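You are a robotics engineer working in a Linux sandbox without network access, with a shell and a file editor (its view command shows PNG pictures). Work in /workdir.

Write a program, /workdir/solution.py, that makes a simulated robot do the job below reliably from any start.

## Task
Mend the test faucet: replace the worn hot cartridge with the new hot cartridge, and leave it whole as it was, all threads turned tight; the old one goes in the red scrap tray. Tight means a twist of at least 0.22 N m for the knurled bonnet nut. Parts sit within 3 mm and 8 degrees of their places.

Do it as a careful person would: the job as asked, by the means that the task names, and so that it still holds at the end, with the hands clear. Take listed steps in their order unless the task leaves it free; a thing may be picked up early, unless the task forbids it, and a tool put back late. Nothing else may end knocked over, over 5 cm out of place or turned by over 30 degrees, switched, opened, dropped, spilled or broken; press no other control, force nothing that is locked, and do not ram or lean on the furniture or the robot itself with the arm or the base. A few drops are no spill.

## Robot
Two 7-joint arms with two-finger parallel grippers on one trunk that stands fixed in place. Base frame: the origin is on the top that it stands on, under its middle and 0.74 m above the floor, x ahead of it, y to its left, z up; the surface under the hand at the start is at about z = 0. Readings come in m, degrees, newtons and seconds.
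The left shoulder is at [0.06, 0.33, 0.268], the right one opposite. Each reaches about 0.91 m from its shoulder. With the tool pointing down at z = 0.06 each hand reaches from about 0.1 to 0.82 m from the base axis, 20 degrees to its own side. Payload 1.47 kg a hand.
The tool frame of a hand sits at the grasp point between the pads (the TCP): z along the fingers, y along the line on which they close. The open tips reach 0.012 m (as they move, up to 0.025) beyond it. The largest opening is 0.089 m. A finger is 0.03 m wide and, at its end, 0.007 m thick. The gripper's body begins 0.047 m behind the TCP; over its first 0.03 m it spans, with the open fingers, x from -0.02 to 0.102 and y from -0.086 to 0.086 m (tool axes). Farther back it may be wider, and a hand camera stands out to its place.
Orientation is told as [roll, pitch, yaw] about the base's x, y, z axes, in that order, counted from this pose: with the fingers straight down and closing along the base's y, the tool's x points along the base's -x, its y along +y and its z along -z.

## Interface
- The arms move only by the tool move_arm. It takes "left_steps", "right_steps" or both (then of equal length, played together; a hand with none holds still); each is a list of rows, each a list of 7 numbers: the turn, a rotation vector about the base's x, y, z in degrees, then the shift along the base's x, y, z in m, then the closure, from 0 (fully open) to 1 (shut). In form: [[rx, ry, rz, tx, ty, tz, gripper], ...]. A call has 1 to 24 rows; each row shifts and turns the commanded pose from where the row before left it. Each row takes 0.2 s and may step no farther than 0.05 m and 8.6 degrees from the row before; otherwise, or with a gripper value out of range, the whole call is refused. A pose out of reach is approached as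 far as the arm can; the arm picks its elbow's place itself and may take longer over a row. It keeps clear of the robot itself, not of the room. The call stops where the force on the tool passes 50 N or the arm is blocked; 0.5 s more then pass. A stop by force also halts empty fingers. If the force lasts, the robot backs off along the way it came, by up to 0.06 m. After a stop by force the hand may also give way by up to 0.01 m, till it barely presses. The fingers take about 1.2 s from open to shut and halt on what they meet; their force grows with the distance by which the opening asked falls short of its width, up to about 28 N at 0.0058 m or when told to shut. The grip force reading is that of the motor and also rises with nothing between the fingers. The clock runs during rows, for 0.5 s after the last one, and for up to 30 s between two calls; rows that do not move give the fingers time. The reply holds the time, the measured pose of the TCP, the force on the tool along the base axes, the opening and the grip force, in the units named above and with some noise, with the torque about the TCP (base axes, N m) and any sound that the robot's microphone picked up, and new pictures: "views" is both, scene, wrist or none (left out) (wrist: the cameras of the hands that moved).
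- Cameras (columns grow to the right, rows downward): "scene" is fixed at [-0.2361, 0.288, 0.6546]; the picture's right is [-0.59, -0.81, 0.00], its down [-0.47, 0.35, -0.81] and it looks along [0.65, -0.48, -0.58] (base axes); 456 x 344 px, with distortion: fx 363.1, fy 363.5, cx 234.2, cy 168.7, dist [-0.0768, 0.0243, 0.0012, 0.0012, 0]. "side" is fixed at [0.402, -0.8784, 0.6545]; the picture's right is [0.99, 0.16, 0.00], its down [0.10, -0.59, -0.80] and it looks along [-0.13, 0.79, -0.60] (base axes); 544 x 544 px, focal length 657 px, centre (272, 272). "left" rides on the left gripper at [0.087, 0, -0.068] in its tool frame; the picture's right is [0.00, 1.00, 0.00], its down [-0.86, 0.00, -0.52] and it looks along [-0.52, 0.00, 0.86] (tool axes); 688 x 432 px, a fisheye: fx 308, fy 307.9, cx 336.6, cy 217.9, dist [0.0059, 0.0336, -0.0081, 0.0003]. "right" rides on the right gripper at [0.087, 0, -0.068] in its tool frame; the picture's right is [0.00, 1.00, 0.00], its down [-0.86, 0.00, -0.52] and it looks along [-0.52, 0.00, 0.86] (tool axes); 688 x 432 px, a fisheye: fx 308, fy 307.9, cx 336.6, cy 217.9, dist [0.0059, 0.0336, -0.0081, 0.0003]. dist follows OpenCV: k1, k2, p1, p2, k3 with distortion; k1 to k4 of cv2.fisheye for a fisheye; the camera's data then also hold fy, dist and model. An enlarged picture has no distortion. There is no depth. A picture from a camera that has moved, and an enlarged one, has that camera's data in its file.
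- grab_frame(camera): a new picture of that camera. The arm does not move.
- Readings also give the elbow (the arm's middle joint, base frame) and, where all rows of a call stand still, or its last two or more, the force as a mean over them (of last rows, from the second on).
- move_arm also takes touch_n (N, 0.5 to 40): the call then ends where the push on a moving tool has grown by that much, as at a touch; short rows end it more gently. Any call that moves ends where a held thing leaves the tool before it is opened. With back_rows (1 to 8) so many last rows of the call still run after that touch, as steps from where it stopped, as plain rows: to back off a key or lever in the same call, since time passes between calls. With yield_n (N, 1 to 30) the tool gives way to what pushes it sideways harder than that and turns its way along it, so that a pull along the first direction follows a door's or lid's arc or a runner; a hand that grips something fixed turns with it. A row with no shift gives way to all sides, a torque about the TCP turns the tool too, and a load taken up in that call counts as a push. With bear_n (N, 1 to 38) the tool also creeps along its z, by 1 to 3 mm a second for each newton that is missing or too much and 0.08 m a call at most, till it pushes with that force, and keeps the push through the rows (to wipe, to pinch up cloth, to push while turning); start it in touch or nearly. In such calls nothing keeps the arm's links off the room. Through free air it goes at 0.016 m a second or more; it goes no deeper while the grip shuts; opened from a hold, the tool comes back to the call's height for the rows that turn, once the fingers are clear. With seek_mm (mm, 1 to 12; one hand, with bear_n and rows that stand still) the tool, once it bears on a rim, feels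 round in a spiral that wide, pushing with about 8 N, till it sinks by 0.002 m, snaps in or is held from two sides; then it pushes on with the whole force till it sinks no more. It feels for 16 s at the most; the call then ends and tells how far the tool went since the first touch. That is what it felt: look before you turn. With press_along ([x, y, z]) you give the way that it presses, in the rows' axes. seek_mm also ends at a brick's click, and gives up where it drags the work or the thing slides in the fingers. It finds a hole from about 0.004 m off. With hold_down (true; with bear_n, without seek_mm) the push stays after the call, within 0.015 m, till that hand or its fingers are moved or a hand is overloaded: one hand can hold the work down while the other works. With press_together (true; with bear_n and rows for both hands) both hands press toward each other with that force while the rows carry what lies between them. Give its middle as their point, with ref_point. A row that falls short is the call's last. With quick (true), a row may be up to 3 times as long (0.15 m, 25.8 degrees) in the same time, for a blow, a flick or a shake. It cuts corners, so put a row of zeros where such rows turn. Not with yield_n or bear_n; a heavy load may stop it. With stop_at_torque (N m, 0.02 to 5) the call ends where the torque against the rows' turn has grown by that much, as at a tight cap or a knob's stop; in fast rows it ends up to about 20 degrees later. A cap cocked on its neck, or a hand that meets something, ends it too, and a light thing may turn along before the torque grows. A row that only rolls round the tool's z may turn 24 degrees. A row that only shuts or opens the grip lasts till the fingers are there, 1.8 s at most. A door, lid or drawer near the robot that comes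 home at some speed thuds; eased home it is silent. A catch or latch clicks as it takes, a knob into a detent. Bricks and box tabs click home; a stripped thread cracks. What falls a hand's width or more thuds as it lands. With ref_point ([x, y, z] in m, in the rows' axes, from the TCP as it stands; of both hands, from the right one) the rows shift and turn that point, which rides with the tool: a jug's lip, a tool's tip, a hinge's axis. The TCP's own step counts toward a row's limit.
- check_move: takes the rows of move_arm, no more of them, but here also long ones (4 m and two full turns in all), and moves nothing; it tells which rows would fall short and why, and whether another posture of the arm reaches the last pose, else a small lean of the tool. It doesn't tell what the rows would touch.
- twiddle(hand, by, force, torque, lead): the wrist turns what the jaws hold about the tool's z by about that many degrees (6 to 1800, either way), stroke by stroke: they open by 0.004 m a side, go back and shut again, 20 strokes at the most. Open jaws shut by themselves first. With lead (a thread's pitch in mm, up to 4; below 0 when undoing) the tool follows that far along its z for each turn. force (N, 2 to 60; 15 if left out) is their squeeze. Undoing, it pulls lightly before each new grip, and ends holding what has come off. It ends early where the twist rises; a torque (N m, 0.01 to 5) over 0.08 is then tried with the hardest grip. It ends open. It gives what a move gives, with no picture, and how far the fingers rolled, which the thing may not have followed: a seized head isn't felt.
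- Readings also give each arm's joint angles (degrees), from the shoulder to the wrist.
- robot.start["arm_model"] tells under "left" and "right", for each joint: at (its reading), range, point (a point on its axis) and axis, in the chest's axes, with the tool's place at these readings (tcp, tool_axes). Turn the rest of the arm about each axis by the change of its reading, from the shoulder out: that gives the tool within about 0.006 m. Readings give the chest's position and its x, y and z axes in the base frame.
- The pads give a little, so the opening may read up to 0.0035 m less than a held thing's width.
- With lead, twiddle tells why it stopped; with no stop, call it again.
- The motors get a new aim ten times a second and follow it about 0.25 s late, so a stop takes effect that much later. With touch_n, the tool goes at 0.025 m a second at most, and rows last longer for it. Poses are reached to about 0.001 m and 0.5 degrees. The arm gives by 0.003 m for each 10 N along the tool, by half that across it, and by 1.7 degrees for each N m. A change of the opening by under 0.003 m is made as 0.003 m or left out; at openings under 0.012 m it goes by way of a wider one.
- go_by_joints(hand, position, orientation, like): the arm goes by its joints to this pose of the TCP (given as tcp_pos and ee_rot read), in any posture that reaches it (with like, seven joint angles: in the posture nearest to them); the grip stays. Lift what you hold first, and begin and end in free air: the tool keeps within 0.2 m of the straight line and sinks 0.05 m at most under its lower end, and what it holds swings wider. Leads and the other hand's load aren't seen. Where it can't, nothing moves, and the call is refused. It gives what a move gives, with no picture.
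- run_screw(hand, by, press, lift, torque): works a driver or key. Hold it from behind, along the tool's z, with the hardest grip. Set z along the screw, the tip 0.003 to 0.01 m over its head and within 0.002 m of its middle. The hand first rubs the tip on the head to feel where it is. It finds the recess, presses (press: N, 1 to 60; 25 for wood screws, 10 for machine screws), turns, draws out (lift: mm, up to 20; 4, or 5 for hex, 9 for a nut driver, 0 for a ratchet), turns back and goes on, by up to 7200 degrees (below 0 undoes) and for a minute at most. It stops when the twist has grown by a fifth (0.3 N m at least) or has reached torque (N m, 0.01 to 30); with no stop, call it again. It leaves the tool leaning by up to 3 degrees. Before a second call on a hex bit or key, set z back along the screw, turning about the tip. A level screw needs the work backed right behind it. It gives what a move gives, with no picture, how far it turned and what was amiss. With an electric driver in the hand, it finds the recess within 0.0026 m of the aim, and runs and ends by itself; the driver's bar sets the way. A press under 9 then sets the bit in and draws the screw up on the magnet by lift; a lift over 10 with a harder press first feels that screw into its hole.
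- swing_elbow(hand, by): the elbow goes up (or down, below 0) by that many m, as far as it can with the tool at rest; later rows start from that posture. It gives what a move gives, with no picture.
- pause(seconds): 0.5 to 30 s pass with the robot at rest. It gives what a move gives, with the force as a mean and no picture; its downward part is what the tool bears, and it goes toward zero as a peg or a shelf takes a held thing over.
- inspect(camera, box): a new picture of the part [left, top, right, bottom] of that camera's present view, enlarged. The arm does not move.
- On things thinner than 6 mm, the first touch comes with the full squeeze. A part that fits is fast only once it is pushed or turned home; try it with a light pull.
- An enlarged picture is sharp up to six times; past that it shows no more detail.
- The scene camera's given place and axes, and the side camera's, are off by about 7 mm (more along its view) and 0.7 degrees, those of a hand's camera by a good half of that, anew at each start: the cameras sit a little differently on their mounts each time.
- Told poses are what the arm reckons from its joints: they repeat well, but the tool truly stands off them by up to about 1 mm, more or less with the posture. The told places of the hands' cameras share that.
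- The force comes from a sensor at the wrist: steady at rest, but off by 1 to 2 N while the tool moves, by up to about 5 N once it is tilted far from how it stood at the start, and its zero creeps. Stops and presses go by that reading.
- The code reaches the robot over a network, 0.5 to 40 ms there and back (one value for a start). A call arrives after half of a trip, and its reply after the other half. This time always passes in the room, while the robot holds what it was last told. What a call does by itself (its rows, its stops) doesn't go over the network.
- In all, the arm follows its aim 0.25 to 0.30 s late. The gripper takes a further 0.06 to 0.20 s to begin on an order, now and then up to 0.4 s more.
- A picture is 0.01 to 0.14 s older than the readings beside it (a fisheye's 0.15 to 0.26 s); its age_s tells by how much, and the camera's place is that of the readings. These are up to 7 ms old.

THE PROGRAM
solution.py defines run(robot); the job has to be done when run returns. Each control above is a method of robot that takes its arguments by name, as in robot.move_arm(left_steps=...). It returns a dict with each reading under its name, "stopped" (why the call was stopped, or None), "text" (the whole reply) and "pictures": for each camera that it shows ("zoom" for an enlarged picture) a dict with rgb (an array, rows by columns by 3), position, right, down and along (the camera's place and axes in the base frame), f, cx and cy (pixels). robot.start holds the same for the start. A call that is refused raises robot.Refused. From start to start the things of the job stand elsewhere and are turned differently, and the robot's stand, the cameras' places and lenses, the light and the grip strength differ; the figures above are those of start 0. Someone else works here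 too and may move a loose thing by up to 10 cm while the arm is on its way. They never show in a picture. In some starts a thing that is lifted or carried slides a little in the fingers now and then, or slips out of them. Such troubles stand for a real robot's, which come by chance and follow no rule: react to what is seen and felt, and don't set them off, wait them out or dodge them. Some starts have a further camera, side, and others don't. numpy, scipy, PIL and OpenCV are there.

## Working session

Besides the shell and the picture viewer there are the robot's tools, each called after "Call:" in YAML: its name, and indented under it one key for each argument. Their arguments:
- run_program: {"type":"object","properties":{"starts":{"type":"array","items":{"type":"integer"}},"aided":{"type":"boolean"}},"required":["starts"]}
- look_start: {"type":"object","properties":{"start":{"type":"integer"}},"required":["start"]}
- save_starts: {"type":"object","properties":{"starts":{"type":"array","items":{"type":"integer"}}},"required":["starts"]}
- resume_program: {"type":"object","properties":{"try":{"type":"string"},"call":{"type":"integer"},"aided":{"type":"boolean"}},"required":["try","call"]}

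Start 0 reads:
clock: 0.0
left_tcp_pos: [0.4628, -0.0113, 0.3553]
left_ee_rot: [0.0, 0.0, 0.1]
left_wrist_force: [0.0, 0.0, 0.0]
left_ft_torque: [0.0, 0.0, 0.0]
left_width: 0.0887
left_grasp_force: 0.0
left_joint angles: [25.6, 10.9, 16.9, 83.1, -3.2, 86.4, -137.5]
left_elbow: [0.148, 0.2713, 0.5459]
right_tcp_pos: [0.348, -0.3051, 0.3326]
right_ee_rot: [0.0, 0.0, 0.1]
right_wrist_force: [0.0, 0.0, 0.0]
right_ft_torque: [0.0, 0.0, 0.0]
right_width: 0.0887
right_grasp_force: 0.1
right_joint angles: [59.4, -49.3, -34.0, 130.7, -25.1, 92.9, -145.8]
right_elbow: [-0.013, -0.5121, 0.4921]
chest position: [0.0, 0.0001, 0.2681]
chest axes: [[1.0, 0.0004, 0.0], [-0.0004, 1.0, 0.0], [0.0, 0.0, 1.0]]
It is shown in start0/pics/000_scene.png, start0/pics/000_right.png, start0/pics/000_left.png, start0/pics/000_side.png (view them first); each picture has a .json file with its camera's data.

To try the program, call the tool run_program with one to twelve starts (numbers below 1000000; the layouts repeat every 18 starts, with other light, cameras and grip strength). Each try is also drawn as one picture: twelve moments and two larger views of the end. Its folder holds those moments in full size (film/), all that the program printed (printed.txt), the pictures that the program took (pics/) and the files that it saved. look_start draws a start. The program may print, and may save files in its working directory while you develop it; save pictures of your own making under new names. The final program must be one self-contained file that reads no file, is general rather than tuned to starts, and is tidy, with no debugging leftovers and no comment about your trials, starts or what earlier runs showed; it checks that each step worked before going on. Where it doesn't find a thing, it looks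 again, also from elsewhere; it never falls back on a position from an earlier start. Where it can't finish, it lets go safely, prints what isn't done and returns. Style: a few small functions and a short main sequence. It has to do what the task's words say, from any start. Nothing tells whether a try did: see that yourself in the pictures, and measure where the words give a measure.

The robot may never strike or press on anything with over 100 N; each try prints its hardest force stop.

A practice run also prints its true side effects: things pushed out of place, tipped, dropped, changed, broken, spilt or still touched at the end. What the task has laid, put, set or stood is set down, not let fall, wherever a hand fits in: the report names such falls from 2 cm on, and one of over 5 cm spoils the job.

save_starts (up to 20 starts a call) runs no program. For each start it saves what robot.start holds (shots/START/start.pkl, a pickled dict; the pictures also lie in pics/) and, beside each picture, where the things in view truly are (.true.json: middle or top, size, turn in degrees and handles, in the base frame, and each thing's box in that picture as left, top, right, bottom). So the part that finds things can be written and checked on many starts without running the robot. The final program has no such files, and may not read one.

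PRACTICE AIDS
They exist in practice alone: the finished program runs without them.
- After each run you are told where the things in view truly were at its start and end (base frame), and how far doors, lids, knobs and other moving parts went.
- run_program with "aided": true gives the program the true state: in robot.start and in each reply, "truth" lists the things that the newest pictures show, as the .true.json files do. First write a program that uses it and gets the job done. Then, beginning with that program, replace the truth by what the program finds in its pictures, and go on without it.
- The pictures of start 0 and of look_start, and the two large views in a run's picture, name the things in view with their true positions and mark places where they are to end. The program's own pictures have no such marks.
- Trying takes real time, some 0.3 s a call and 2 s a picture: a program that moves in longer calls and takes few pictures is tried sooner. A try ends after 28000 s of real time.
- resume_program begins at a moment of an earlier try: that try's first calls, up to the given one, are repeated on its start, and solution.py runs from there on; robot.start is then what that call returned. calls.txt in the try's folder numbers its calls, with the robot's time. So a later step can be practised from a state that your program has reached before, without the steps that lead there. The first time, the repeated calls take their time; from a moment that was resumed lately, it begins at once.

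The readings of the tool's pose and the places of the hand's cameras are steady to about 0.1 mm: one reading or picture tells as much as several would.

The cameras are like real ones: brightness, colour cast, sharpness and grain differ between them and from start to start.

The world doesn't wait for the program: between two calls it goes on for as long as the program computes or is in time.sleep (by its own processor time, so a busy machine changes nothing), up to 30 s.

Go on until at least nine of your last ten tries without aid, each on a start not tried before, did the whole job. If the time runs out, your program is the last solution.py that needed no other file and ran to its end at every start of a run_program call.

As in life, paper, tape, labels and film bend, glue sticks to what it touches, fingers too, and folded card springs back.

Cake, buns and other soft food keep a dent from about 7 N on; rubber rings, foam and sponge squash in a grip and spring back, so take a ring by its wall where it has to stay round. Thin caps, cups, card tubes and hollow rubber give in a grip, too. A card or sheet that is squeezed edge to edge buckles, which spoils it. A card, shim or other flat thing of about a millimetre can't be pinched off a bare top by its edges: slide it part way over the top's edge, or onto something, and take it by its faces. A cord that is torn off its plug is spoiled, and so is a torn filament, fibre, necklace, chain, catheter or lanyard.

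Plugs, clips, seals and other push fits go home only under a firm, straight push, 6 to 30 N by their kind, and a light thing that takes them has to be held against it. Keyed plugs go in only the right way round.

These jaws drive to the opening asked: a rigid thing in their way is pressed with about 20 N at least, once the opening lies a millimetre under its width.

```bash
cd /workdir; ls -laR . | head -50; cat start0/pics/*.json; nproc; free -g; python3 -V
```

```text
.:
total 16
drwxr-xr-x  4 agent agent 4096 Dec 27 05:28 .
drwxr-xr-x 22 root  root  4096 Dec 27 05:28 ..
drwxr-xr-x  2 agent agent 4096 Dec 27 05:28 pics
drwxr-xr-x  3 agent agent 4096 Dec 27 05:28 start0

./pics:
total 8
drwxr-xr-x 2 agent agent 4096 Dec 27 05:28 .
drwxr-xr-x 4 agent agent 4096 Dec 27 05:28 ..

./start0:
total 12
drwxr-xr-x 3 agent agent 4096 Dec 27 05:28 .
drwxr-xr-x 4 agent agent 4096 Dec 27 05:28 ..
drwxr-xr-x 2 agent agent 4096 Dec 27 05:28 pics

./start0/pics:
total 1576
drwxr-xr-x 2 agent agent   4096 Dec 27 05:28 .
drwxr-xr-x 3 agent agent   4096 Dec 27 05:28 ..
-rw-r--r-- 1 agent agent    272 Jan  1  1970 000_left.json
-rw-r--r-- 1 agent agent 390001 Jan  1  1970 000_left.png
-rw-r--r-- 1 agent agent    270 Jan  1  1970 000_right.json
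-rw-r--r-- 1 agent agent 429717 Jan  1  1970 000_right.png
-rw-r--r-- 1 agent agent    276 Jan  1  1970 000_scene.json
-rw-r--r-- 1 agent agent 269353 Jan  1  1970 000_scene.png
-rw-r--r-- 1 agent agent    197 Jan  1  1970 000_side.json
-rw-r--r-- 1 agent agent 491750 Jan  1  1970 000_side.png
{"position": [0.3759, -0.0108, 0.423], "right": [-0.0014, 1.0, -0.0007], "down": [0.8552, 0.0015, 0.5182], "along": [0.5182, 0.0002, -0.8552], "f": 308.0, "cx": 336.6, "cy": 217.9, "fy": 307.9, "dist": [0.0059, 0.0336, -0.0081, 0.0003], "model": "fisheye", "age_s": 0.204}{"position": [0.261, -0.3056, 0.401], "right": [-0.0017, 1.0, 0.0001], "down": [0.8551, 0.0014, 0.5187], "along": [0.5187, 0.0009, -0.8551], "f": 308.0, "cx": 336.6, "cy": 217.9, "fy": 307.9, "dist": [0.0059, 0.0336, -0.0081, 0.0003], "model": "fisheye", "age_s": 0.235}{"position": [-0.2361, 0.288, 0.6546], "right": [-0.593, -0.8052, 0.0], "down": [-0.4707, 0.3467, -0.8113], "along": [0.6533, -0.4811, -0.5846], "f": 363.1, "cx": 234.2, "cy": 168.7, "fy": 363.5, "dist": [-0.0768, 0.0243, 0.0012, 0.0012, 0], "model": "radial", "age_s": 0.138}{"position": [0.402, -0.8784, 0.6545], "right": [0.9868, 0.1618, 0.0], "down": [0.0966, -0.5893, -0.8021], "along": [-0.1298, 0.7916, -0.5972], "f": 657.3, "cx": 272.0, "cy": 272.0, "age_s": 0.123}2
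               total        used        free      shared  buff/cache   available
Mem:               3           0           3           0           0           3
Swap:              0           0           0
Python 3.13.15
```

View /workdir/start0/pics/000_scene.png

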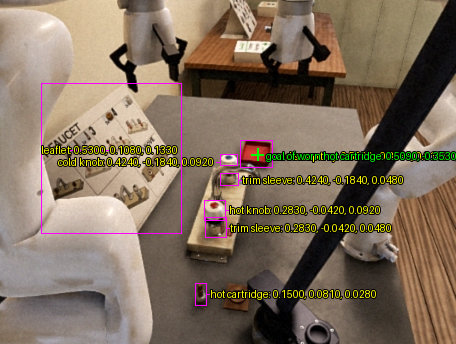

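View /workdir/start0/pics/000_right.png

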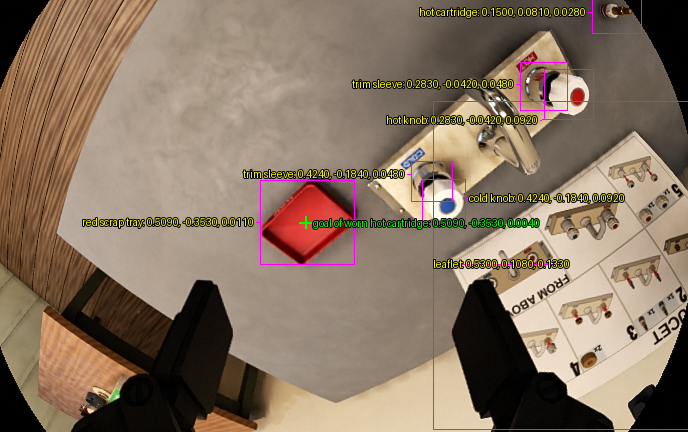

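View /workdir/start0/pics/000_left.png

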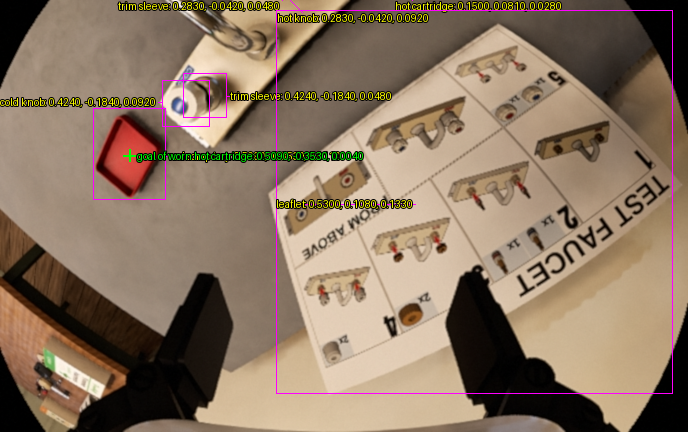

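View /workdir/start0/pics/000_side.png

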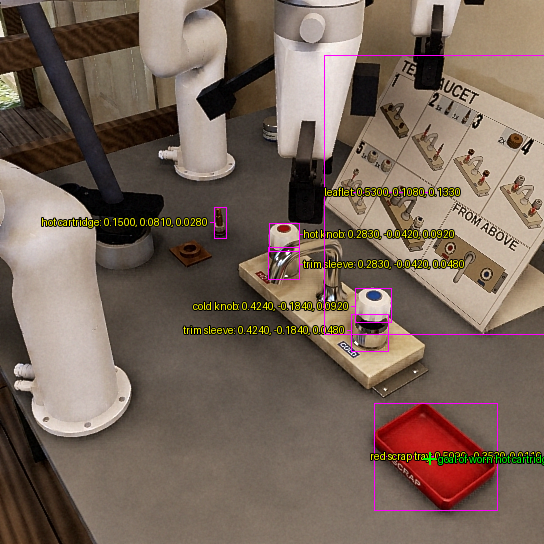

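Call:
save_starts:
  starts: [0,1,2,3,4,5,6,7,8,9,10,11,12,13,14,15,16,17]

```text
shots/0: start.pkl, pics/000_scene.true.json, pics/000_right.true.json, pics/000_left.true.json, pics/000_side.true.json
shots/1: start.pkl, pics/000_scene.true.json, pics/000_right.true.json, pics/000_left.true.json, pics/000_side.true.json
shots/2: start.pkl, pics/000_scene.true.json, pics/000_right.true.json, pics/000_left.true.json, pics/000_side.true.json
shots/3: start.pkl, pics/000_scene.true.json, pics/000_right.true.json, pics/000_left.true.json, pics/000_side.true.json
shots/4: start.pkl, pics/000_scene.true.json, pics/000_right.true.json, pics/000_left.true.json, pics/000_side.true.json
shots/5: start.pkl, pics/000_scene.true.json, pics/000_right.true.json, pics/000_left.true.json, pics/000_side.true.json
shots/6: start.pkl, pics/000_scene.true.json, pics/000_right.true.json, pics/000_left.true.json, pics/000_side.true.json
shots/7: start.pkl, pics/000_scene.true.json, pics/000_right.true.json, pics/000_left.true.json, pics/000_side.true.json
shots/8: start.pkl, pics/000_scene.true.json, pics/000_right.true.json, pics/000_left.true.json, pics/000_side.true.json
shots/9: start.pkl, pics/000_scene.true.json, pics/000_right.true.json, pics/000_left.true.json, pics/000_side.true.json
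shots/10: start.pkl, pics/000_scene.true.json, pics/000_right.true.json, pics/000_left.true.json, pics/000_side.true.json
shots/11: start.pkl, pics/000_scene.true.json, pics/000_right.true.json, pics/000_left.true.json, pics/000_side.true.json
shots/12: start.pkl, pics/000_scene.true.json, pics/000_right.true.json, pics/000_left.true.json, pics/000_side.true.json
shots/13: start.pkl, pics/000_scene.true.json, pics/000_right.true.json, pics/000_left.true.json, pics/000_side.true.json
shots/14: start.pkl, pics/000_scene.true.json, pics/000_right.true.json, pics/000_left.true.json, pics/000_side.true.json
start 15: the simulator could not run this start; take another
shots/16: start.pkl, pics/000_scene.true.json, pics/000_right.true.json, pics/000_left.true.json, pics/000_side.true.json
shots/17: start.pkl, pics/000_scene.true.json, pics/000_right.true.json, pics/000_left.true.json, pics/000_side.true.json
```

```bash
cd /workdir; ls -R shots/0 shots/1; for c in scene right left side; do cat shots/0/pics/000_$c.true.json; echo; done; python3 -c "
import pickle
d=pickle.load(open('shots/0/start.pkl','rb'))
for k,v in d.items():
    if k=='pictures':
        for c,p in v.items(): print(c,{a:(b if a!='rgb' else b.shape) for a,b in p.items()})
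    else: print(k,repr(v))
"
```

```text
shots/0:
pics
start.pkl

shots/0/pics:
000_left.json
000_left.png
000_left.true.json
000_right.json
000_right.png
000_right.true.json
000_scene.json
000_scene.png
000_scene.true.json
000_side.json
000_side.png
000_side.true.json

shots/1:
pics
start.pkl

shots/1/pics:
000_left.json
000_left.png
000_left.true.json
000_right.json
000_right.png
000_right.true.json
000_scene.json
000_scene.png
000_scene.true.json
000_side.json
000_side.png
000_side.true.json
{"time_s": 0.0, "things": [{"name": "hot cartridge", "centre": [0.15, 0.081, 0.028], "size": [0.019, 0.027, 0.056], "yaw": 33.0, "tilt": 0, "foot_top_z": [0.0, 0.056], "box": [195, 283, 206, 305]}, {"name": "trim sleeve", "centre": [0.283, -0.042, 0.048], "size": [0.046, 0.046, 0.035], "yaw": -45.0, "tilt": 0, "foot_top_z": [0.03, 0.065], "box": [205, 217, 226, 237]}, {"name": "trim sleeve", "centre": [0.424, -0.184, 0.048], "size": [0.046, 0.046, 0.035], "yaw": -45.0, "tilt": 0, "foot_top_z": [0.03, 0.065], "box": [220, 173, 238, 185]}, {"name": "hot knob", "centre": [0.283, -0.042, 0.092], "size": [0.046, 0.046, 0.031], "yaw": -45.0, "tilt": 0, "foot_top_z": [0.077, 0.108], "box": [204, 200, 225, 220]}, {"name": "cold knob", "centre": [0.424, -0.184, 0.092], "size": [0.046, 0.046, 0.031], "yaw": -45.0, "tilt": 0, "foot_top_z": [0.077, 0.108], "box": [220, 154, 237, 165]}, {"name": "red scrap tray", "top": [0.509, -0.353, 0.004], "size": [0.114, 0.084], "yaw": -45.0}, {"name": "leaflet", "centre": [0.53, 0.108, 0.133], "size": [0.42, 0.193, 0.265], "yaw": -51.0, "tilt": 0, "foot_top_z": [0.0, 0.265], "box": [41, 83, 181, 233]}, {"name": "red scrap tray", "centre": [0.509, -0.353, 0.011], "size": [0.12, 0.09, 0.022], "yaw": -45.0, "tilt": 0, "foot_top_z": [0.0, 0.022], "box": [240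, 140, 272, 167]}]}
{"time_s": 0.0, "things": [{"name": "hot cartridge", "centre": [0.15, 0.081, 0.028], "size": [0.019, 0.027, 0.056], "yaw": 33.0, "tilt": 0, "foot_top_z": [0.0, 0.056], "box": [592, -9, 641, 33]}, {"name": "trim sleeve", "centre": [0.283, -0.042, 0.048], "size": [0.046, 0.046, 0.035], "yaw": -45.0, "tilt": 0, "foot_top_z": [0.03, 0.065], "box": [520, 62, 567, 110]}, {"name": "trim sleeve", "centre": [0.424, -0.184, 0.048], "size": [0.046, 0.046, 0.035], "yaw": -45.0, "tilt": 0, "foot_top_z": [0.03, 0.065], "box": [411, 161, 452, 201]}, {"name": "hot knob", "centre": [0.283, -0.042, 0.092], "size": [0.046, 0.046, 0.031], "yaw": -45.0, "tilt": 0, "foot_top_z": [0.077, 0.108], "box": [544, 69, 593, 119]}, {"name": "cold knob", "centre": [0.424, -0.184, 0.092], "size": [0.046, 0.046, 0.031], "yaw": -45.0, "tilt": 0, "foot_top_z": [0.077, 0.108], "box": [422, 179, 465, 221]}, {"name": "red scrap tray", "top": [0.509, -0.353, 0.004], "size": [0.114, 0.084], "yaw": -45.0}, {"name": "leaflet", "centre": [0.53, 0.108, 0.133], "size": [0.42, 0.193, 0.265], "yaw": -51.0, "tilt": 0, "foot_top_z": [0.0, 0.265], "box": [433, 101, 698, 429]}, {"name": "red scrap tray", "centre": [0.509, -0.353, 0.011], "size": [0.12, 0.09, 0.022], "yaw": -45.0, "tilt": 0, "foot_top_z": [0.0, 0.022], "box": [260, 180, 354, 264]}]}
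{"time_s": 0.0, "things": [{"name": "hot cartridge", "centre": [0.15, 0.081, 0.028], "size": [0.019, 0.027, 0.056], "yaw": 33.0, "tilt": 0, "foot_top_z": [0.0, 0.056], "box": [395, -135, 430, -101]}, {"name": "trim sleeve", "centre": [0.283, -0.042, 0.048], "size": [0.046, 0.046, 0.035], "yaw": -45.0, "tilt": 0, "foot_top_z": [0.03, 0.065], "box": [286, -38, 330, -4]}, {"name": "trim sleeve", "centre": [0.424, -0.184, 0.048], "size": [0.046, 0.046, 0.035], "yaw": -45.0, "tilt": 0, "foot_top_z": [0.03, 0.065], "box": [183, 73, 226, 117]}, {"name": "hot knob", "centre": [0.283, -0.042, 0.092], "size": [0.046, 0.046, 0.031], "yaw": -45.0, "tilt": 0, "foot_top_z": [0.077, 0.108], "box": [277, -62, 327, -14]}, {"name": "cold knob", "centre": [0.424, -0.184, 0.092], "size": [0.046, 0.046, 0.031], "yaw": -45.0, "tilt": 0, "foot_top_z": [0.077, 0.108], "box": [162, 80, 209, 126]}, {"name": "red scrap tray", "top": [0.509, -0.353, 0.004], "size": [0.114, 0.084], "yaw": -45.0}, {"name": "leaflet", "centre": [0.53, 0.108, 0.133], "size": [0.42, 0.193, 0.265], "yaw": -51.0, "tilt": 0, "foot_top_z": [0.0, 0.265], "box": [276, 10, 672, 393]}, {"name": "red scrap tray", "centre": [0.509, -0.353, 0.011], "size": [0.12, 0.09, 0.022], "yaw": -45.0, "tilt": 0, "foot_top_z": [0.0, 0.022], "box": [93, 108, 165, 199]}]}
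{"time_s": 0.0, "things": [{"name": "hot cartridge", "centre": [0.15, 0.081, 0.028], "size": [0.019, 0.027, 0.056], "yaw": 33.0, "tilt": 0, "foot_top_z": [0.0, 0.056], "box": [214, 207, 226, 238]}, {"name": "trim sleeve", "centre": [0.283, -0.042, 0.048], "size": [0.046, 0.046, 0.035], "yaw": -45.0, "tilt": 0, "foot_top_z": [0.03, 0.065], "box": [268, 247, 299, 279]}, {"name": "trim sleeve", "centre": [0.424, -0.184, 0.048], "size": [0.046, 0.046, 0.035], "yaw": -45.0, "tilt": 0, "foot_top_z": [0.03, 0.065], "box": [351, 314, 388, 351]}, {"name": "hot knob", "centre": [0.283, -0.042, 0.092], "size": [0.046, 0.046, 0.031], "yaw": -45.0, "tilt": 0, "foot_top_z": [0.077, 0.108], "box": [269, 223, 299, 251]}, {"name": "cold knob", "centre": [0.424, -0.184, 0.092], "size": [0.046, 0.046, 0.031], "yaw": -45.0, "tilt": 0, "foot_top_z": [0.077, 0.108], "box": [355, 288, 391, 322]}, {"name": "red scrap tray", "top": [0.509, -0.353, 0.004], "size": [0.114, 0.084], "yaw": -45.0}, {"name": "leaflet", "centre": [0.53, 0.108, 0.133], "size": [0.42, 0.193, 0.265], "yaw": -51.0, "tilt": 0, "foot_top_z": [0.0, 0.265], "box": [324, 55, 544, 334]}, {"name": "red scrap tray", "centre": [0.509, -0.353, 0.011], "size": [0.12, 0.09, 0.022], "yaw": -45.0, "tilt": 0, "foot_top_z": [0.0, 0.022], "box": [374, 403, 497, 510]}]}
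stopped None
text 'clock: 0.0\nleft_tcp_pos: [0.4628, -0.0113, 0.3553]\nleft_ee_rot: [0.0, 0.0, 0.1]\nleft_wrist_force: [0.0, 0.0, 0.0]\nleft_ft_torque: [0.0, 0.0, 0.0]\nleft_width: 0.0887\nleft_grasp_force: 0.0\nleft_joint angles: [25.6, 10.9, 16.9, 83.1, -3.2, 86.4, -137.5]\nleft_elbow: [0.148, 0.2713, 0.5459]\nright_tcp_pos: [0.348, -0.3051, 0.3326]\nright_ee_rot: [0.0, 0.0, 0.1]\nright_wrist_force: [0.0, 0.0, 0.0]\nright_ft_torque: [0.0, 0.0, 0.0]\nright_width: 0.0887\nright_grasp_force: 0.1\nright_joint angles: [59.4, -49.3, -34.0, 130.7, -25.1, 92.9, -145.8]\nright_elbow: [-0.013, -0.5121, 0.4921]\nchest position: [0.0, 0.0001, 0.2681]\nchest axes: [[1.0, 0.0004, 0.0], [-0.0004, 1.0, 0.0], [0.0, 0.0, 1.0]]'
clock 0.0
left_tcp_pos [0.4628, -0.0113, 0.3553]
left_ee_rot [0.0, 0.0, 0.1]
left_wrist_force [0.0, 0.0, 0.0]
left_ft_torque [0.0, 0.0, 0.0]
left_width 0.0887
left_grasp_force 0.0
left_joint angles [25.6, 10.9, 16.9, 83.1, -3.2, 86.4, -137.5]
left_elbow [0.148, 0.2713, 0.5459]
right_tcp_pos [0.348, -0.3051, 0.3326]
right_ee_rot [0.0, 0.0, 0.1]
right_wrist_force [0.0, 0.0, 0.0]
right_ft_torque [0.0, 0.0, 0.0]
right_width 0.0887
right_grasp_force 0.1
right_joint angles [59.4, -49.3, -34.0, 130.7, -25.1, 92.9, -145.8]
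right_elbow [-0.013, -0.5121, 0.4921]
chest position [0.0, 0.0001, 0.2681]
chest axes [[1.0, 0.0004, 0.0], [-0.0004, 1.0, 0.0], [0.0, 0.0, 1.0]]
scene {'position': array([-0.2361,  0.288 ,  0.6546]), 'right': array([-0.593 , -0.8052,  0.    ]), 'down': array([-0.4707,  0.3467, -0.8113]), 'along': array([ 0.6533, -0.4811, -0.5846]), 'f': 363.1, 'cx': 234.2, 'cy': 168.7, 'fy': 363.5, 'dist': array([-0.0768,  0.0243,  0.0012,  0.0012,  0.    ]), 'model': 'radial', 'age_s': 0.138, 'rgb': (344, 456, 3)}
right {'position': array([ 0.261 , -0.3056,  0.401 ]), 'right': array([-1.7e-03,  1.0e+00,  1.0e-04]), 'down': array([0.8551, 0.0014, 0.5187]), 'along': array([ 0.5187,  0.0009, -0.8551]), 'f': 308.0, 'cx': 336.6, 'cy': 217.9, 'fy': 307.9, 'dist': array([ 0.0059,  0.0336, -0.0081,  0.0003]), 'model': 'fisheye', 'age_s': 0.235, 'rgb': (432, 688, 3)}
left {'position': array([ 0.3759, -0.0108,  0.423 ]), 'right': array([-1.4e-03,  1.0e+00, -7.0e-04]), 'down': array([0.8552, 0.0015, 0.5182]), 'along': array([ 5.182e-01,  2.000e-04, -8.552e-01]), 'f': 308.0, 'cx': 336.6, 'cy': 217.9, 'fy': 307.9, 'dist': array([ 0.0059,  0.0336, -0.0081,  0.0003]), 'model': 'fisheye', 'age_s': 0.204, 'rgb': (432, 688, 3)}
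side {'position': array([ 0.402 , -0.8784,  0.6545]), 'right': array([0.9868, 0.1618, 0.    ]), 'down': array([ 0.0966, -0.5893, -0.8021]), 'along': array([-0.1298,  0.7916, -0.5972]), 'f': 657.3, 'cx': 272.0, 'cy': 272.0, 'age_s': 0.123, 'rgb': (544, 544, 3)}
arm_model {'left': {'at': [25.62, 10.94, 16.93, 83.08, -3.17, 86.42, -137.51], 'range': [[-175.0, 175.0], [-116.0, 118.0], [-175.0, 175.0], [-3.0, 181.0], [-175.0, 175.0], [-95.0, 178.0], [-175.0, 175.0]], 'point': [[0.06, 0.33, 0.0], [0.06, 0.33, 0.0], [0.1101, 0.306, 0.2877], [0.148, 0.2708, 0.2782], [0.4066, 0.04, 0.3342], [0.4066, 0.04, 0.3342], [0.4627, -0.0113, 0.2372]], 'axis': [[0.0, 0.0, -1.0], [0.4324, 0.9017, 0.0], [-0.1711, 0.0821, -0.9818], [0.6715, 0.7389, -0.0553], [-0.7363, 0.6738, 0.062], [0.6751, 0.7378, 0.0], [-0.0003, 0.0003, 1.0]], 'slides': [False, False, False, False, False, False, False], 'tcp': [0.4628, -0.0114, 0.0874], 'tool_axes': [[-1.0, -0.0005, -0.0003], [-0.0005, 1.0, -0.0003], [0.0003, -0.0003, -1.0]]}, 'right': {'at': [59.4, -49.29, -34.0, 130.73, -25.13, 92.87, -145.75], 'range': [[-175.0, 175.0], [-116.0, 118.0], [-175.0, 175.0], [-3.0, 181.0], [-175.0, 175.0], [-95.0, 178.0], [-175.0, 175.0]], 'point': [[0.06, -0.33, 0.0], [0.06, -0.33, 0.0], [-0.0531, -0.5212, 0.1911], [-0.0133, -0.5117, 0.2241], [0.2849, -0.3481, 0.3115], [0.2849, -0.3481, 0.3115], [0.3477, -0.3053, 0.2146]], 'axis': [[0.0, 0.0, 1.0], [-0.8607, 0.5091, 0.0], [-0.3859, -0.6524, 0.6523], [-0.5278, 0.736, 0.4239], [0.8252, 0.5626, 0.0506], [-0.5633, 0.8262, -0.0002], [0.0005, 0.0001, -1.0]], 'slides': [False, False, False, False, False, False, False], 'tcp': [0.3478, -0.3053, 0.0648], 'tool_axes': [[-1.0, -0.0007, -0.0005], [-0.0007, 1.0, 0.0001], [0.0005, 0.0001, -1.0]]}}
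```

```bash
cd /workdir; cat > summ.py <<'E'
import pickle,json,glob,sys,os
for s in sorted(int(x) for x in os.listdir('shots')):
    if not os.path.exists(f'shots/{s}/start.pkl'): continue
    d=pickle.load(open(f'shots/{s}/start.pkl','rb'))
    print('==',s,list(d['pictures']),'L',d['left_tcp_pos'],d['left_ee_rot'],'R',d['right_tcp_pos'],d['right_ee_rot'],'chest',d['chest position'], d['pictures']['scene']['position'])
    seen={}
    for f in glob.glob(f'shots/{s}/pics/*.true.json'):
        for t in json.load(open(f))['things']:
            if 'centre' in t: seen[(t['name'],tuple(t['centre']))]=t
    for k,t in sorted(seen.items()):
        print('   ',t['name'],t['centre'],t['size'],t['yaw'],t['tilt'],t['foot_top_z'])
E
python3 summ.py
```

```text
== 0 ['scene', 'right', 'left', 'side'] L [0.4628, -0.0113, 0.3553] [0.0, 0.0, 0.1] R [0.348, -0.3051, 0.3326] [0.0, 0.0, 0.1] chest [0.0, 0.0001, 0.2681] [-0.2361  0.288   0.6546]
    cold knob [0.424, -0.184, 0.092] [0.046, 0.046, 0.031] -45.0 0 [0.077, 0.108]
    hot cartridge [0.15, 0.081, 0.028] [0.019, 0.027, 0.056] 33.0 0 [0.0, 0.056]
    hot knob [0.283, -0.042, 0.092] [0.046, 0.046, 0.031] -45.0 0 [0.077, 0.108]
    leaflet [0.53, 0.108, 0.133] [0.42, 0.193, 0.265] -51.0 0 [0.0, 0.265]
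    red scrap tray [0.509, -0.353, 0.011] [0.12, 0.09, 0.022] -45.0 0 [0.0, 0.022]
    trim sleeve [0.283, -0.042, 0.048] [0.046, 0.046, 0.035] -45.0 0 [0.03, 0.065]
    trim sleeve [0.424, -0.184, 0.048] [0.046, 0.046, 0.035] -45.0 0 [0.03, 0.065]
== 1 ['scene', 'right', 'left', 'side'] L [0.3918, -0.0024, 0.4296] [0.1, -0.1, 0.0] R [0.3644, -0.3299, 0.4166] [0.0, -0.1, 0.1] chest [-0.0, 0.0002, 0.268] [-0.3452 -0.106   0.688 ]
    cold knob [0.354, -0.184, 0.092] [0.046, 0.046, 0.031] -45.0 0 [0.077, 0.108]
    hot cartridge [0.257, 0.077, 0.028] [0.019, 0.027, 0.056] 86.0 0 [0.0, 0.056]
    hot knob [0.212, -0.042, 0.092] [0.046, 0.046, 0.031] -45.0 0 [0.077, 0.108]
    leaflet [0.526, 0.006, 0.133] [0.42, 0.193, 0.265] -42.0 0 [0.0, 0.265]
    red scrap tray [0.439, -0.353, 0.011] [0.12, 0.09, 0.022] -45.0 0 [0.0, 0.022]
    trim sleeve [0.212, -0.042, 0.048] [0.046, 0.046, 0.035] -45.0 0 [0.03, 0.065]
    trim sleeve [0.354, -0.184, 0.048] [0.046, 0.046, 0.035] -45.0 0 [0.03, 0.065]
== 2 ['scene', 'right', 'left', 'side'] L [0.3473, 0.3058, 0.4012] [0.1, 0.0, 0.0] R [0.462, 0.0045, 0.3685] [-0.1, -0.1, 0.2] chest [-0.0002, 0.0001, 0.268] [0.2635 0.8157 0.6836]
    cold knob [0.311, 0.071, 0.092] [0.046, 0.046, 0.031] -135.0 0 [0.077, 0.108]
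    hot cartridge [0.564, 0.25, 0.028] [0.019, 0.027, 0.056] 35.0 0 [0.0, 0.056]
    hot knob [0.453, 0.212, 0.092] [0.046, 0.046, 0.031] -135.0 0 [0.077, 0.108]
    leaflet [0.561, 0.005, 0.133] [0.42, 0.193, 0.265] -131.0 0 [0.0, 0.265]
    trim sleeve [0.311, 0.071, 0.048] [0.046, 0.046, 0.035] -135.0 0 [0.03, 0.065]
    trim sleeve [0.453, 0.212, 0.048] [0.046, 0.046, 0.035] -135.0 0 [0.03, 0.065]
== 3 ['scene', 'right', 'left', 'side'] L [0.3843, 0.0715, 0.4008] [0.0, 0.0, -0.1] R [0.3517, -0.3672, 0.4277] [0.0, 0.0, 0.1] chest [0.0001, -0.0002, 0.268] [ 0.5012 -0.7808  0.7726]
    cold knob [0.424, -0.184, 0.092] [0.046, 0.046, 0.031] -45.0 0 [0.077, 0.108]
    hot cartridge [0.244, 0.082, 0.028] [0.019, 0.027, 0.056] 55.0 0 [0.0, 0.056]
    hot knob [0.283, -0.042, 0.092] [0.046, 0.046, 0.031] -45.0 0 [0.077, 0.108]
    leaflet [0.5, 0.022, 0.133] [0.42, 0.193, 0.265] -44.0 0 [0.0, 0.265]
    trim sleeve [0.283, -0.042, 0.048] [0.046, 0.046, 0.035] -45.0 0 [0.03, 0.065]
    trim sleeve [0.424, -0.184, 0.048] [0.046, 0.046, 0.035] -45.0 0 [0.03, 0.065]
== 4 ['scene', 'right', 'left', 'side'] L [0.4625, -0.0096, 0.3591] [0.0, 0.0, 0.0] R [0.3828, -0.4096, 0.3786] [0.1, 0.0, 0.1] chest [0.0, -0.0001, 0.268] [-0.6043 -0.1269  1.0592]
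    cold knob [0.354, -0.113, 0.092] [0.046, 0.046, 0.031] -45.0 0 [0.077, 0.108]
    hot cartridge [0.158, -0.249, 0.028] [0.019, 0.027, 0.056] -60.0 0 [0.0, 0.056]
    hot knob [0.212, 0.028, 0.092] [0.046, 0.046, 0.031] -45.0 0 [0.077, 0.108]
    leaflet [0.516, -0.023, 0.133] [0.42, 0.193, 0.265] -43.0 0 [0.0, 0.265]
    red scrap tray [0.439, -0.283, 0.011] [0.12, 0.09, 0.022] -45.0 0 [0.0, 0.022]
    trim sleeve [0.212, 0.028, 0.048] [0.046, 0.046, 0.035] -45.0 0 [0.03, 0.065]
    trim sleeve [0.354, -0.113, 0.048] [0.046, 0.046, 0.035] -45.0 0 [0.03, 0.065]
== 5 ['scene', 'right', 'left', 'side'] L [0.3188, -0.0331, 0.3979] [0.0, 0.0, 0.0] R [0.4339, -0.48, 0.4033] [0.0, 0.0, 0.0] chest [-0.0, 0.0, 0.268] [-0.3942 -1.5341  1.1206]
    cold knob [0.27, -0.33, 0.092] [0.046, 0.046, 0.031] -90.0 0 [0.077, 0.108]
    hot cartridge [0.031, -0.184, 0.028] [0.019, 0.027, 0.056] 68.0 0 [0.0, 0.056]
    hot knob [0.27, -0.13, 0.092] [0.046, 0.046, 0.031] -90.0 0 [0.077, 0.108]
    leaflet [0.5, -0.362, 0.133] [0.42, 0.193, 0.265] -94.0 0 [0.0, 0.265]
    trim sleeve [0.27, -0.33, 0.048] [0.046, 0.046, 0.035] -90.0 0 [0.03, 0.065]
    trim sleeve [0.27, -0.13, 0.048] [0.046, 0.046, 0.035] -90.0 0 [0.03, 0.065]
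== 6 ['scene', 'right', 'left', 'side'] L [0.523, 0.0328, 0.3359] [0.0, 0.0, 0.0] R [0.3316, -0.2085, 0.3583] [0.0, 0.0, 0.0] chest [0.0, 0.0, 0.268] [-0.1182  0.129   0.8744]
    cold knob [0.389, -0.148, 0.092] [0.046, 0.046, 0.031] -45.0 0 [0.077, 0.108]
    hot cartridge [0.175, 0.115, 0.028] [0.019, 0.027, 0.056] 110.0 0 [0.0, 0.056]
    hot knob [0.247, -0.007, 0.092] [0.046, 0.046, 0.031] -45.0 0 [0.077, 0.108]
    leaflet [0.526, 0.109, 0.133] [0.42, 0.193, 0.265] -52.0 0 [0.0, 0.265]
    red scrap tray [0.474, -0.318, 0.011] [0.12, 0.09, 0.022] -45.0 0 [0.0, 0.022]
    trim sleeve [0.247, -0.007, 0.048] [0.046, 0.046, 0.035] -45.0 0 [0.03, 0.065]
    trim sleeve [0.389, -0.148, 0.048] [0.046, 0.046, 0.035] -45.0 0 [0.03, 0.065]
== 7 ['scene', 'right', 'left', 'side'] L [0.3908, -0.0218, 0.4239] [0.0, 0.0, 0.0] R [0.3313, -0.4792, 0.4113] [0.0, 0.0, 0.0] chest [0.0001, 0.0001, 0.2681] [-0.2176  0.3475  0.7241]
    cold knob [0.27, -0.33, 0.092] [0.046, 0.046, 0.031] -90.0 0 [0.077, 0.108]
    hot cartridge [0.088, -0.22, 0.028] [0.019, 0.027, 0.056] 66.0 0 [0.0, 0.056]
    hot knob [0.27, -0.13, 0.092] [0.046, 0.046, 0.031] -90.0 0 [0.077, 0.108]
    leaflet [0.472, -0.332, 0.133] [0.42, 0.193, 0.265] -95.0 0 [0.0, 0.265]
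    red scrap tray [0.21, -0.51, 0.011] [0.12, 0.09, 0.022] -90.0 0 [0.0, 0.022]
    trim sleeve [0.27, -0.33, 0.048] [0.046, 0.046, 0.035] -90.0 0 [0.03, 0.065]
    trim sleeve [0.27, -0.13, 0.048] [0.046, 0.046, 0.035] -90.0 0 [0.03, 0.065]
== 8 ['scene', 'right', 'left', 'side'] L [0.3875, -0.0563, 0.3127] [0.0, 0.0, 0.0] R [0.3898, -0.4479, 0.3425] [0.0, 0.1, 0.1] chest [0.0001, 0.0001, 0.2682] [ 0.3266 -0.9396  0.6711]
    cold knob [0.318, -0.148, 0.092] [0.046, 0.046, 0.031] -45.0 0 [0.077, 0.108]
    hot cartridge [0.096, -0.204, 0.028] [0.019, 0.027, 0.056] 9.0 0 [0.0, 0.056]
    hot knob [0.177, -0.007, 0.092] [0.046, 0.046, 0.031] -45.0 0 [0.077, 0.108]
    leaflet [0.493, 0.03, 0.133] [0.42, 0.193, 0.265] -41.0 0 [0.0, 0.265]
    red scrap tray [0.403, -0.318, 0.011] [0.12, 0.09, 0.022] -45.0 0 [0.0, 0.022]
    trim sleeve [0.177, -0.007, 0.048] [0.046, 0.046, 0.035] -45.0 0 [0.03, 0.065]
    trim sleeve [0.318, -0.148, 0.048] [0.046, 0.046, 0.035] -45.0 0 [0.03, 0.065]
== 9 ['scene', 'right', 'left', 'side'] L [0.3901, 0.4913, 0.4269] [0.0, 0.0, 0.0] R [0.4614, 0.0345, 0.3467] [0.0, 0.0, 0.1] chest [0.0002, 0.0001, 0.2681] [0.7223 0.7486 0.6705]
    cold knob [0.311, 0.071, 0.092] [0.046, 0.046, 0.031] -135.0 0 [0.077, 0.108]
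    hot cartridge [0.439, 0.314, 0.028] [0.019, 0.027, 0.056] -169.0 0 [0.0, 0.056]
    hot knob [0.453, 0.212, 0.092] [0.046, 0.046, 0.031] -135.0 0 [0.077, 0.108]
    leaflet [0.613, -0.02, 0.133] [0.42, 0.193, 0.265] -140.0 0 [0.0, 0.265]
    trim sleeve [0.311, 0.071, 0.048] [0.046, 0.046, 0.035] -135.0 0 [0.03, 0.065]
    trim sleeve [0.453, 0.212, 0.048] [0.046, 0.046, 0.035] -135.0 0 [0.03, 0.065]
== 10 ['scene', 'right', 'left', 'side'] L [0.3918, -0.0126, 0.4089] [0.0, 0.0, 0.0] R [0.3771, -0.4207, 0.4411] [0.0, -0.1, 0.0] chest [-0.0001, 0.0002, 0.2679] [ 0.5993 -0.6918  0.826 ]
    cold knob [0.389, -0.148, 0.092] [0.046, 0.046, 0.031] -45.0 0 [0.077, 0.108]
    hot cartridge [0.156, -0.254, 0.028] [0.019, 0.027, 0.056] -19.0 0 [0.0, 0.056]
    hot knob [0.247, -0.007, 0.092] [0.046, 0.046, 0.031] -45.0 0 [0.077, 0.108]
    leaflet [0.493, 0.06, 0.133] [0.42, 0.193, 0.265] -36.0 0 [0.0, 0.265]
    trim sleeve [0.247, -0.007, 0.048] [0.046, 0.046, 0.035] -45.0 0 [0.03, 0.065]
    trim sleeve [0.389, -0.148, 0.048] [0.046, 0.046, 0.035] -45.0 0 [0.03, 0.065]
== 11 ['scene', 'right', 'left', 'side'] L [0.3254, 0.329, 0.442] [0.1, 0.0, 0.0] R [0.4623, 0.0115, 0.3399] [0.0, 0.0, 0.0] chest [0.0001, -0.0001, 0.268] [0.3731 0.9445 0.6719]
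    cold knob [0.311, 0.071, 0.092] [0.046, 0.046, 0.031] -135.0 0 [0.077, 0.108]
    hot cartridge [0.503, 0.462, 0.028] [0.019, 0.027, 0.056] 55.0 0 [0.0, 0.056]
    hot knob [0.453, 0.212, 0.092] [0.046, 0.046, 0.031] -135.0 0 [0.077, 0.108]
    leaflet [0.573, -0.053, 0.133] [0.42, 0.193, 0.265] -132.0 0 [0.0, 0.265]
    trim sleeve [0.311, 0.071, 0.048] [0.046, 0.046, 0.035] -135.0 0 [0.03, 0.065]
    trim sleeve [0.453, 0.212, 0.048] [0.046, 0.046, 0.035] -135.0 0 [0.03, 0.065]
== 12 ['scene', 'right', 'left', 'side'] L [0.3888, -0.046, 0.3133] [-0.1, 0.0, 0.2] R [0.3005, -0.441, 0.4389] [0.0, 0.2, -0.1] chest [0.0, 0.0002, 0.268] [ 0.6783 -0.4996  0.8591]
    cold knob [0.354, -0.184, 0.092] [0.046, 0.046, 0.031] -45.0 0 [0.077, 0.108]
    hot cartridge [0.271, -0.248, 0.028] [0.019, 0.027, 0.056] 152.0 0 [0.0, 0.056]
    hot knob [0.212, -0.042, 0.092] [0.046, 0.046, 0.031] -45.0 0 [0.077, 0.108]
    leaflet [0.54, -0.024, 0.133] [0.42, 0.193, 0.265] -48.0 0 [0.0, 0.265]
    red scrap tray [0.439, -0.353, 0.011] [0.12, 0.09, 0.022] -45.0 0 [0.0, 0.022]
    trim sleeve [0.212, -0.042, 0.048] [0.046, 0.046, 0.035] -45.0 0 [0.03, 0.065]
    trim sleeve [0.354, -0.184, 0.048] [0.046, 0.046, 0.035] -45.0 0 [0.03, 0.065]
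== 13 ['scene', 'right', 'left', 'side'] L [0.3914, 0.0098, 0.4072] [-0.1, -0.1, 0.0] R [0.3298, -0.3241, 0.3593] [0.0, 0.0, 0.0] chest [-0.0, -0.0, 0.2681] [ 0.1993 -0.8616  0.7283]
    cold knob [0.424, -0.184, 0.092] [0.046, 0.046, 0.031] -45.0 0 [0.077, 0.108]
    hot cartridge [0.177, -0.101, 0.028] [0.019, 0.027, 0.056] 37.0 0 [0.0, 0.056]
    hot knob [0.283, -0.042, 0.092] [0.046, 0.046, 0.031] -45.0 0 [0.077, 0.108]
    leaflet [0.583, -0.051, 0.133] [0.42, 0.193, 0.265] -55.0 0 [0.0, 0.265]
    red scrap tray [0.509, -0.353, 0.011] [0.12, 0.09, 0.022] -45.0 0 [0.0, 0.022]
    trim sleeve [0.283, -0.042, 0.048] [0.046, 0.046, 0.035] -45.0 0 [0.03, 0.065]
    trim sleeve [0.424, -0.184, 0.048] [0.046, 0.046, 0.035] -45.0 0 [0.03, 0.065]
== 14 ['scene', 'right', 'left', 'side'] L [0.3915, 0.0114, 0.4026] [-0.1, 0.0, 0.0] R [0.4162, -0.4017, 0.3331] [-0.1, -0.1, 0.1] chest [0.0, -0.0, 0.2681] [ 0.7461 -0.4831  0.8813]
    cold knob [0.424, -0.184, 0.092] [0.046, 0.046, 0.031] -45.0 0 [0.077, 0.108]
    hot cartridge [0.109, 0.105, 0.028] [0.019, 0.027, 0.056] -9.0 0 [0.0, 0.056]
    hot knob [0.283, -0.042, 0.092] [0.046, 0.046, 0.031] -45.0 0 [0.077, 0.108]
    leaflet [0.469, 0.048, 0.133] [0.42, 0.193, 0.265] -32.0 0 [0.0, 0.265]
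    red scrap tray [0.509, -0.353, 0.011] [0.12, 0.09, 0.022] -45.0 0 [0.0, 0.022]
    trim sleeve [0.283, -0.042, 0.048] [0.046, 0.046, 0.035] -45.0 0 [0.03, 0.065]
    trim sleeve [0.424, -0.184, 0.048] [0.046, 0.046, 0.035] -45.0 0 [0.03, 0.065]
== 16 ['scene', 'right', 'left', 'side'] L [0.4031, 0.4951, 0.4282] [0.0, 0.0, 0.0] R [0.3915, -0.0052, 0.441] [-0.1, 0.0, 0.0] chest [0.0, -0.0001, 0.268] [-0.3316  0.0971  0.8256]
    cold knob [0.311, 0.071, 0.092] [0.046, 0.046, 0.031] -135.0 0 [0.077, 0.108]
    hot cartridge [0.288, 0.195, 0.028] [0.019, 0.027, 0.056] -102.0 0 [0.0, 0.056]
    hot knob [0.453, 0.212, 0.092] [0.046, 0.046, 0.031] -135.0 0 [0.077, 0.108]
    leaflet [0.624, 0.024, 0.133] [0.42, 0.193, 0.265] -139.0 0 [0.0, 0.265]
    trim sleeve [0.311, 0.071, 0.048] [0.046, 0.046, 0.035] -135.0 0 [0.03, 0.065]
    trim sleeve [0.453, 0.212, 0.048] [0.046, 0.046, 0.035] -135.0 0 [0.03, 0.065]
== 17 ['scene', 'right', 'left', 'side'] L [0.3376, 0.3161, 0.3948] [0.0, 0.1, 0.0] R [0.3196, 0.024, 0.4073] [0.0, 0.0, 0.0] chest [0.0001, -0.0001, 0.2679] [-0.2482  0.0298  0.8727]
    cold knob [0.311, 0.071, 0.092] [0.046, 0.046, 0.031] -135.0 0 [0.077, 0.108]
    hot cartridge [0.567, 0.265, 0.028] [0.019, 0.027, 0.056] -26.0 0 [0.0, 0.056]
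    hot knob [0.453, 0.212, 0.092] [0.046, 0.046, 0.031] -135.0 0 [0.077, 0.108]
    leaflet [0.598, 0.035, 0.133] [0.42, 0.193, 0.265] -139.0 0 [0.0, 0.265]
    red scrap tray [0.141, -0.014, 0.011] [0.12, 0.09, 0.022] -135.0 0 [0.0, 0.022]
    trim sleeve [0.311, 0.071, 0.048] [0.046, 0.046, 0.035] -135.0 0 [0.03, 0.065]
    trim sleeve [0.453, 0.212, 0.048] [0.046, 0.046, 0.035] -135.0 0 [0.03, 0.065]
```

```bash
cd /workdir; mkdir -p view; cat > mont.py <<'E'
import sys,cv2,numpy as np
def mont(files,cols,out,scale=1.0,labels=None):
    ims=[cv2.imread(f) if isinstance(f,str) else f for f in files]
    ims=[cv2.resize(i,None,fx=scale,fy=scale,interpolation=cv2.INTER_AREA if scale<1 else cv2.INTER_CUBIC) for i in ims]
    h=max(i.shape[0] for i in ims);w=max(i.shape[1] for i in ims)
    rows=(len(ims)+cols-1)//cols
    M=np.zeros((rows*h,cols*w,3),np.uint8)
    for k,i in enumerate(ims):
        r,c=divmod(k,cols);M[r*h:r*h+i.shape[0],c*w:c*w+i.shape[1]]=i
        l=labels[k] if labels else (files[k][-28:] if isinstance(files[k],str) else str(k))
        cv2.putText(M,l,(c*w+3,r*h+14),cv2.FONT_HERSHEY_SIMPLEX,0.45,(0,255,0),1)
    cv2.imwrite(out,M)
if __name__=='__main__':
    mont(sys.argv[4:],int(sys.argv[2]),sys.argv[1],float(sys.argv[3]))
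E
python3 mont.py view/a.png 3 1 $(for s in 0 1 2 3 4 5 6 7 8; do echo shots/$s/pics/000_scene.png; done); python3 mont.py view/b.png 3 1 $(for s in 9 10 11 12 13 14 16 17; do echo shots/$s/pics/000_scene.png; done)
```

```text
(no output)
```

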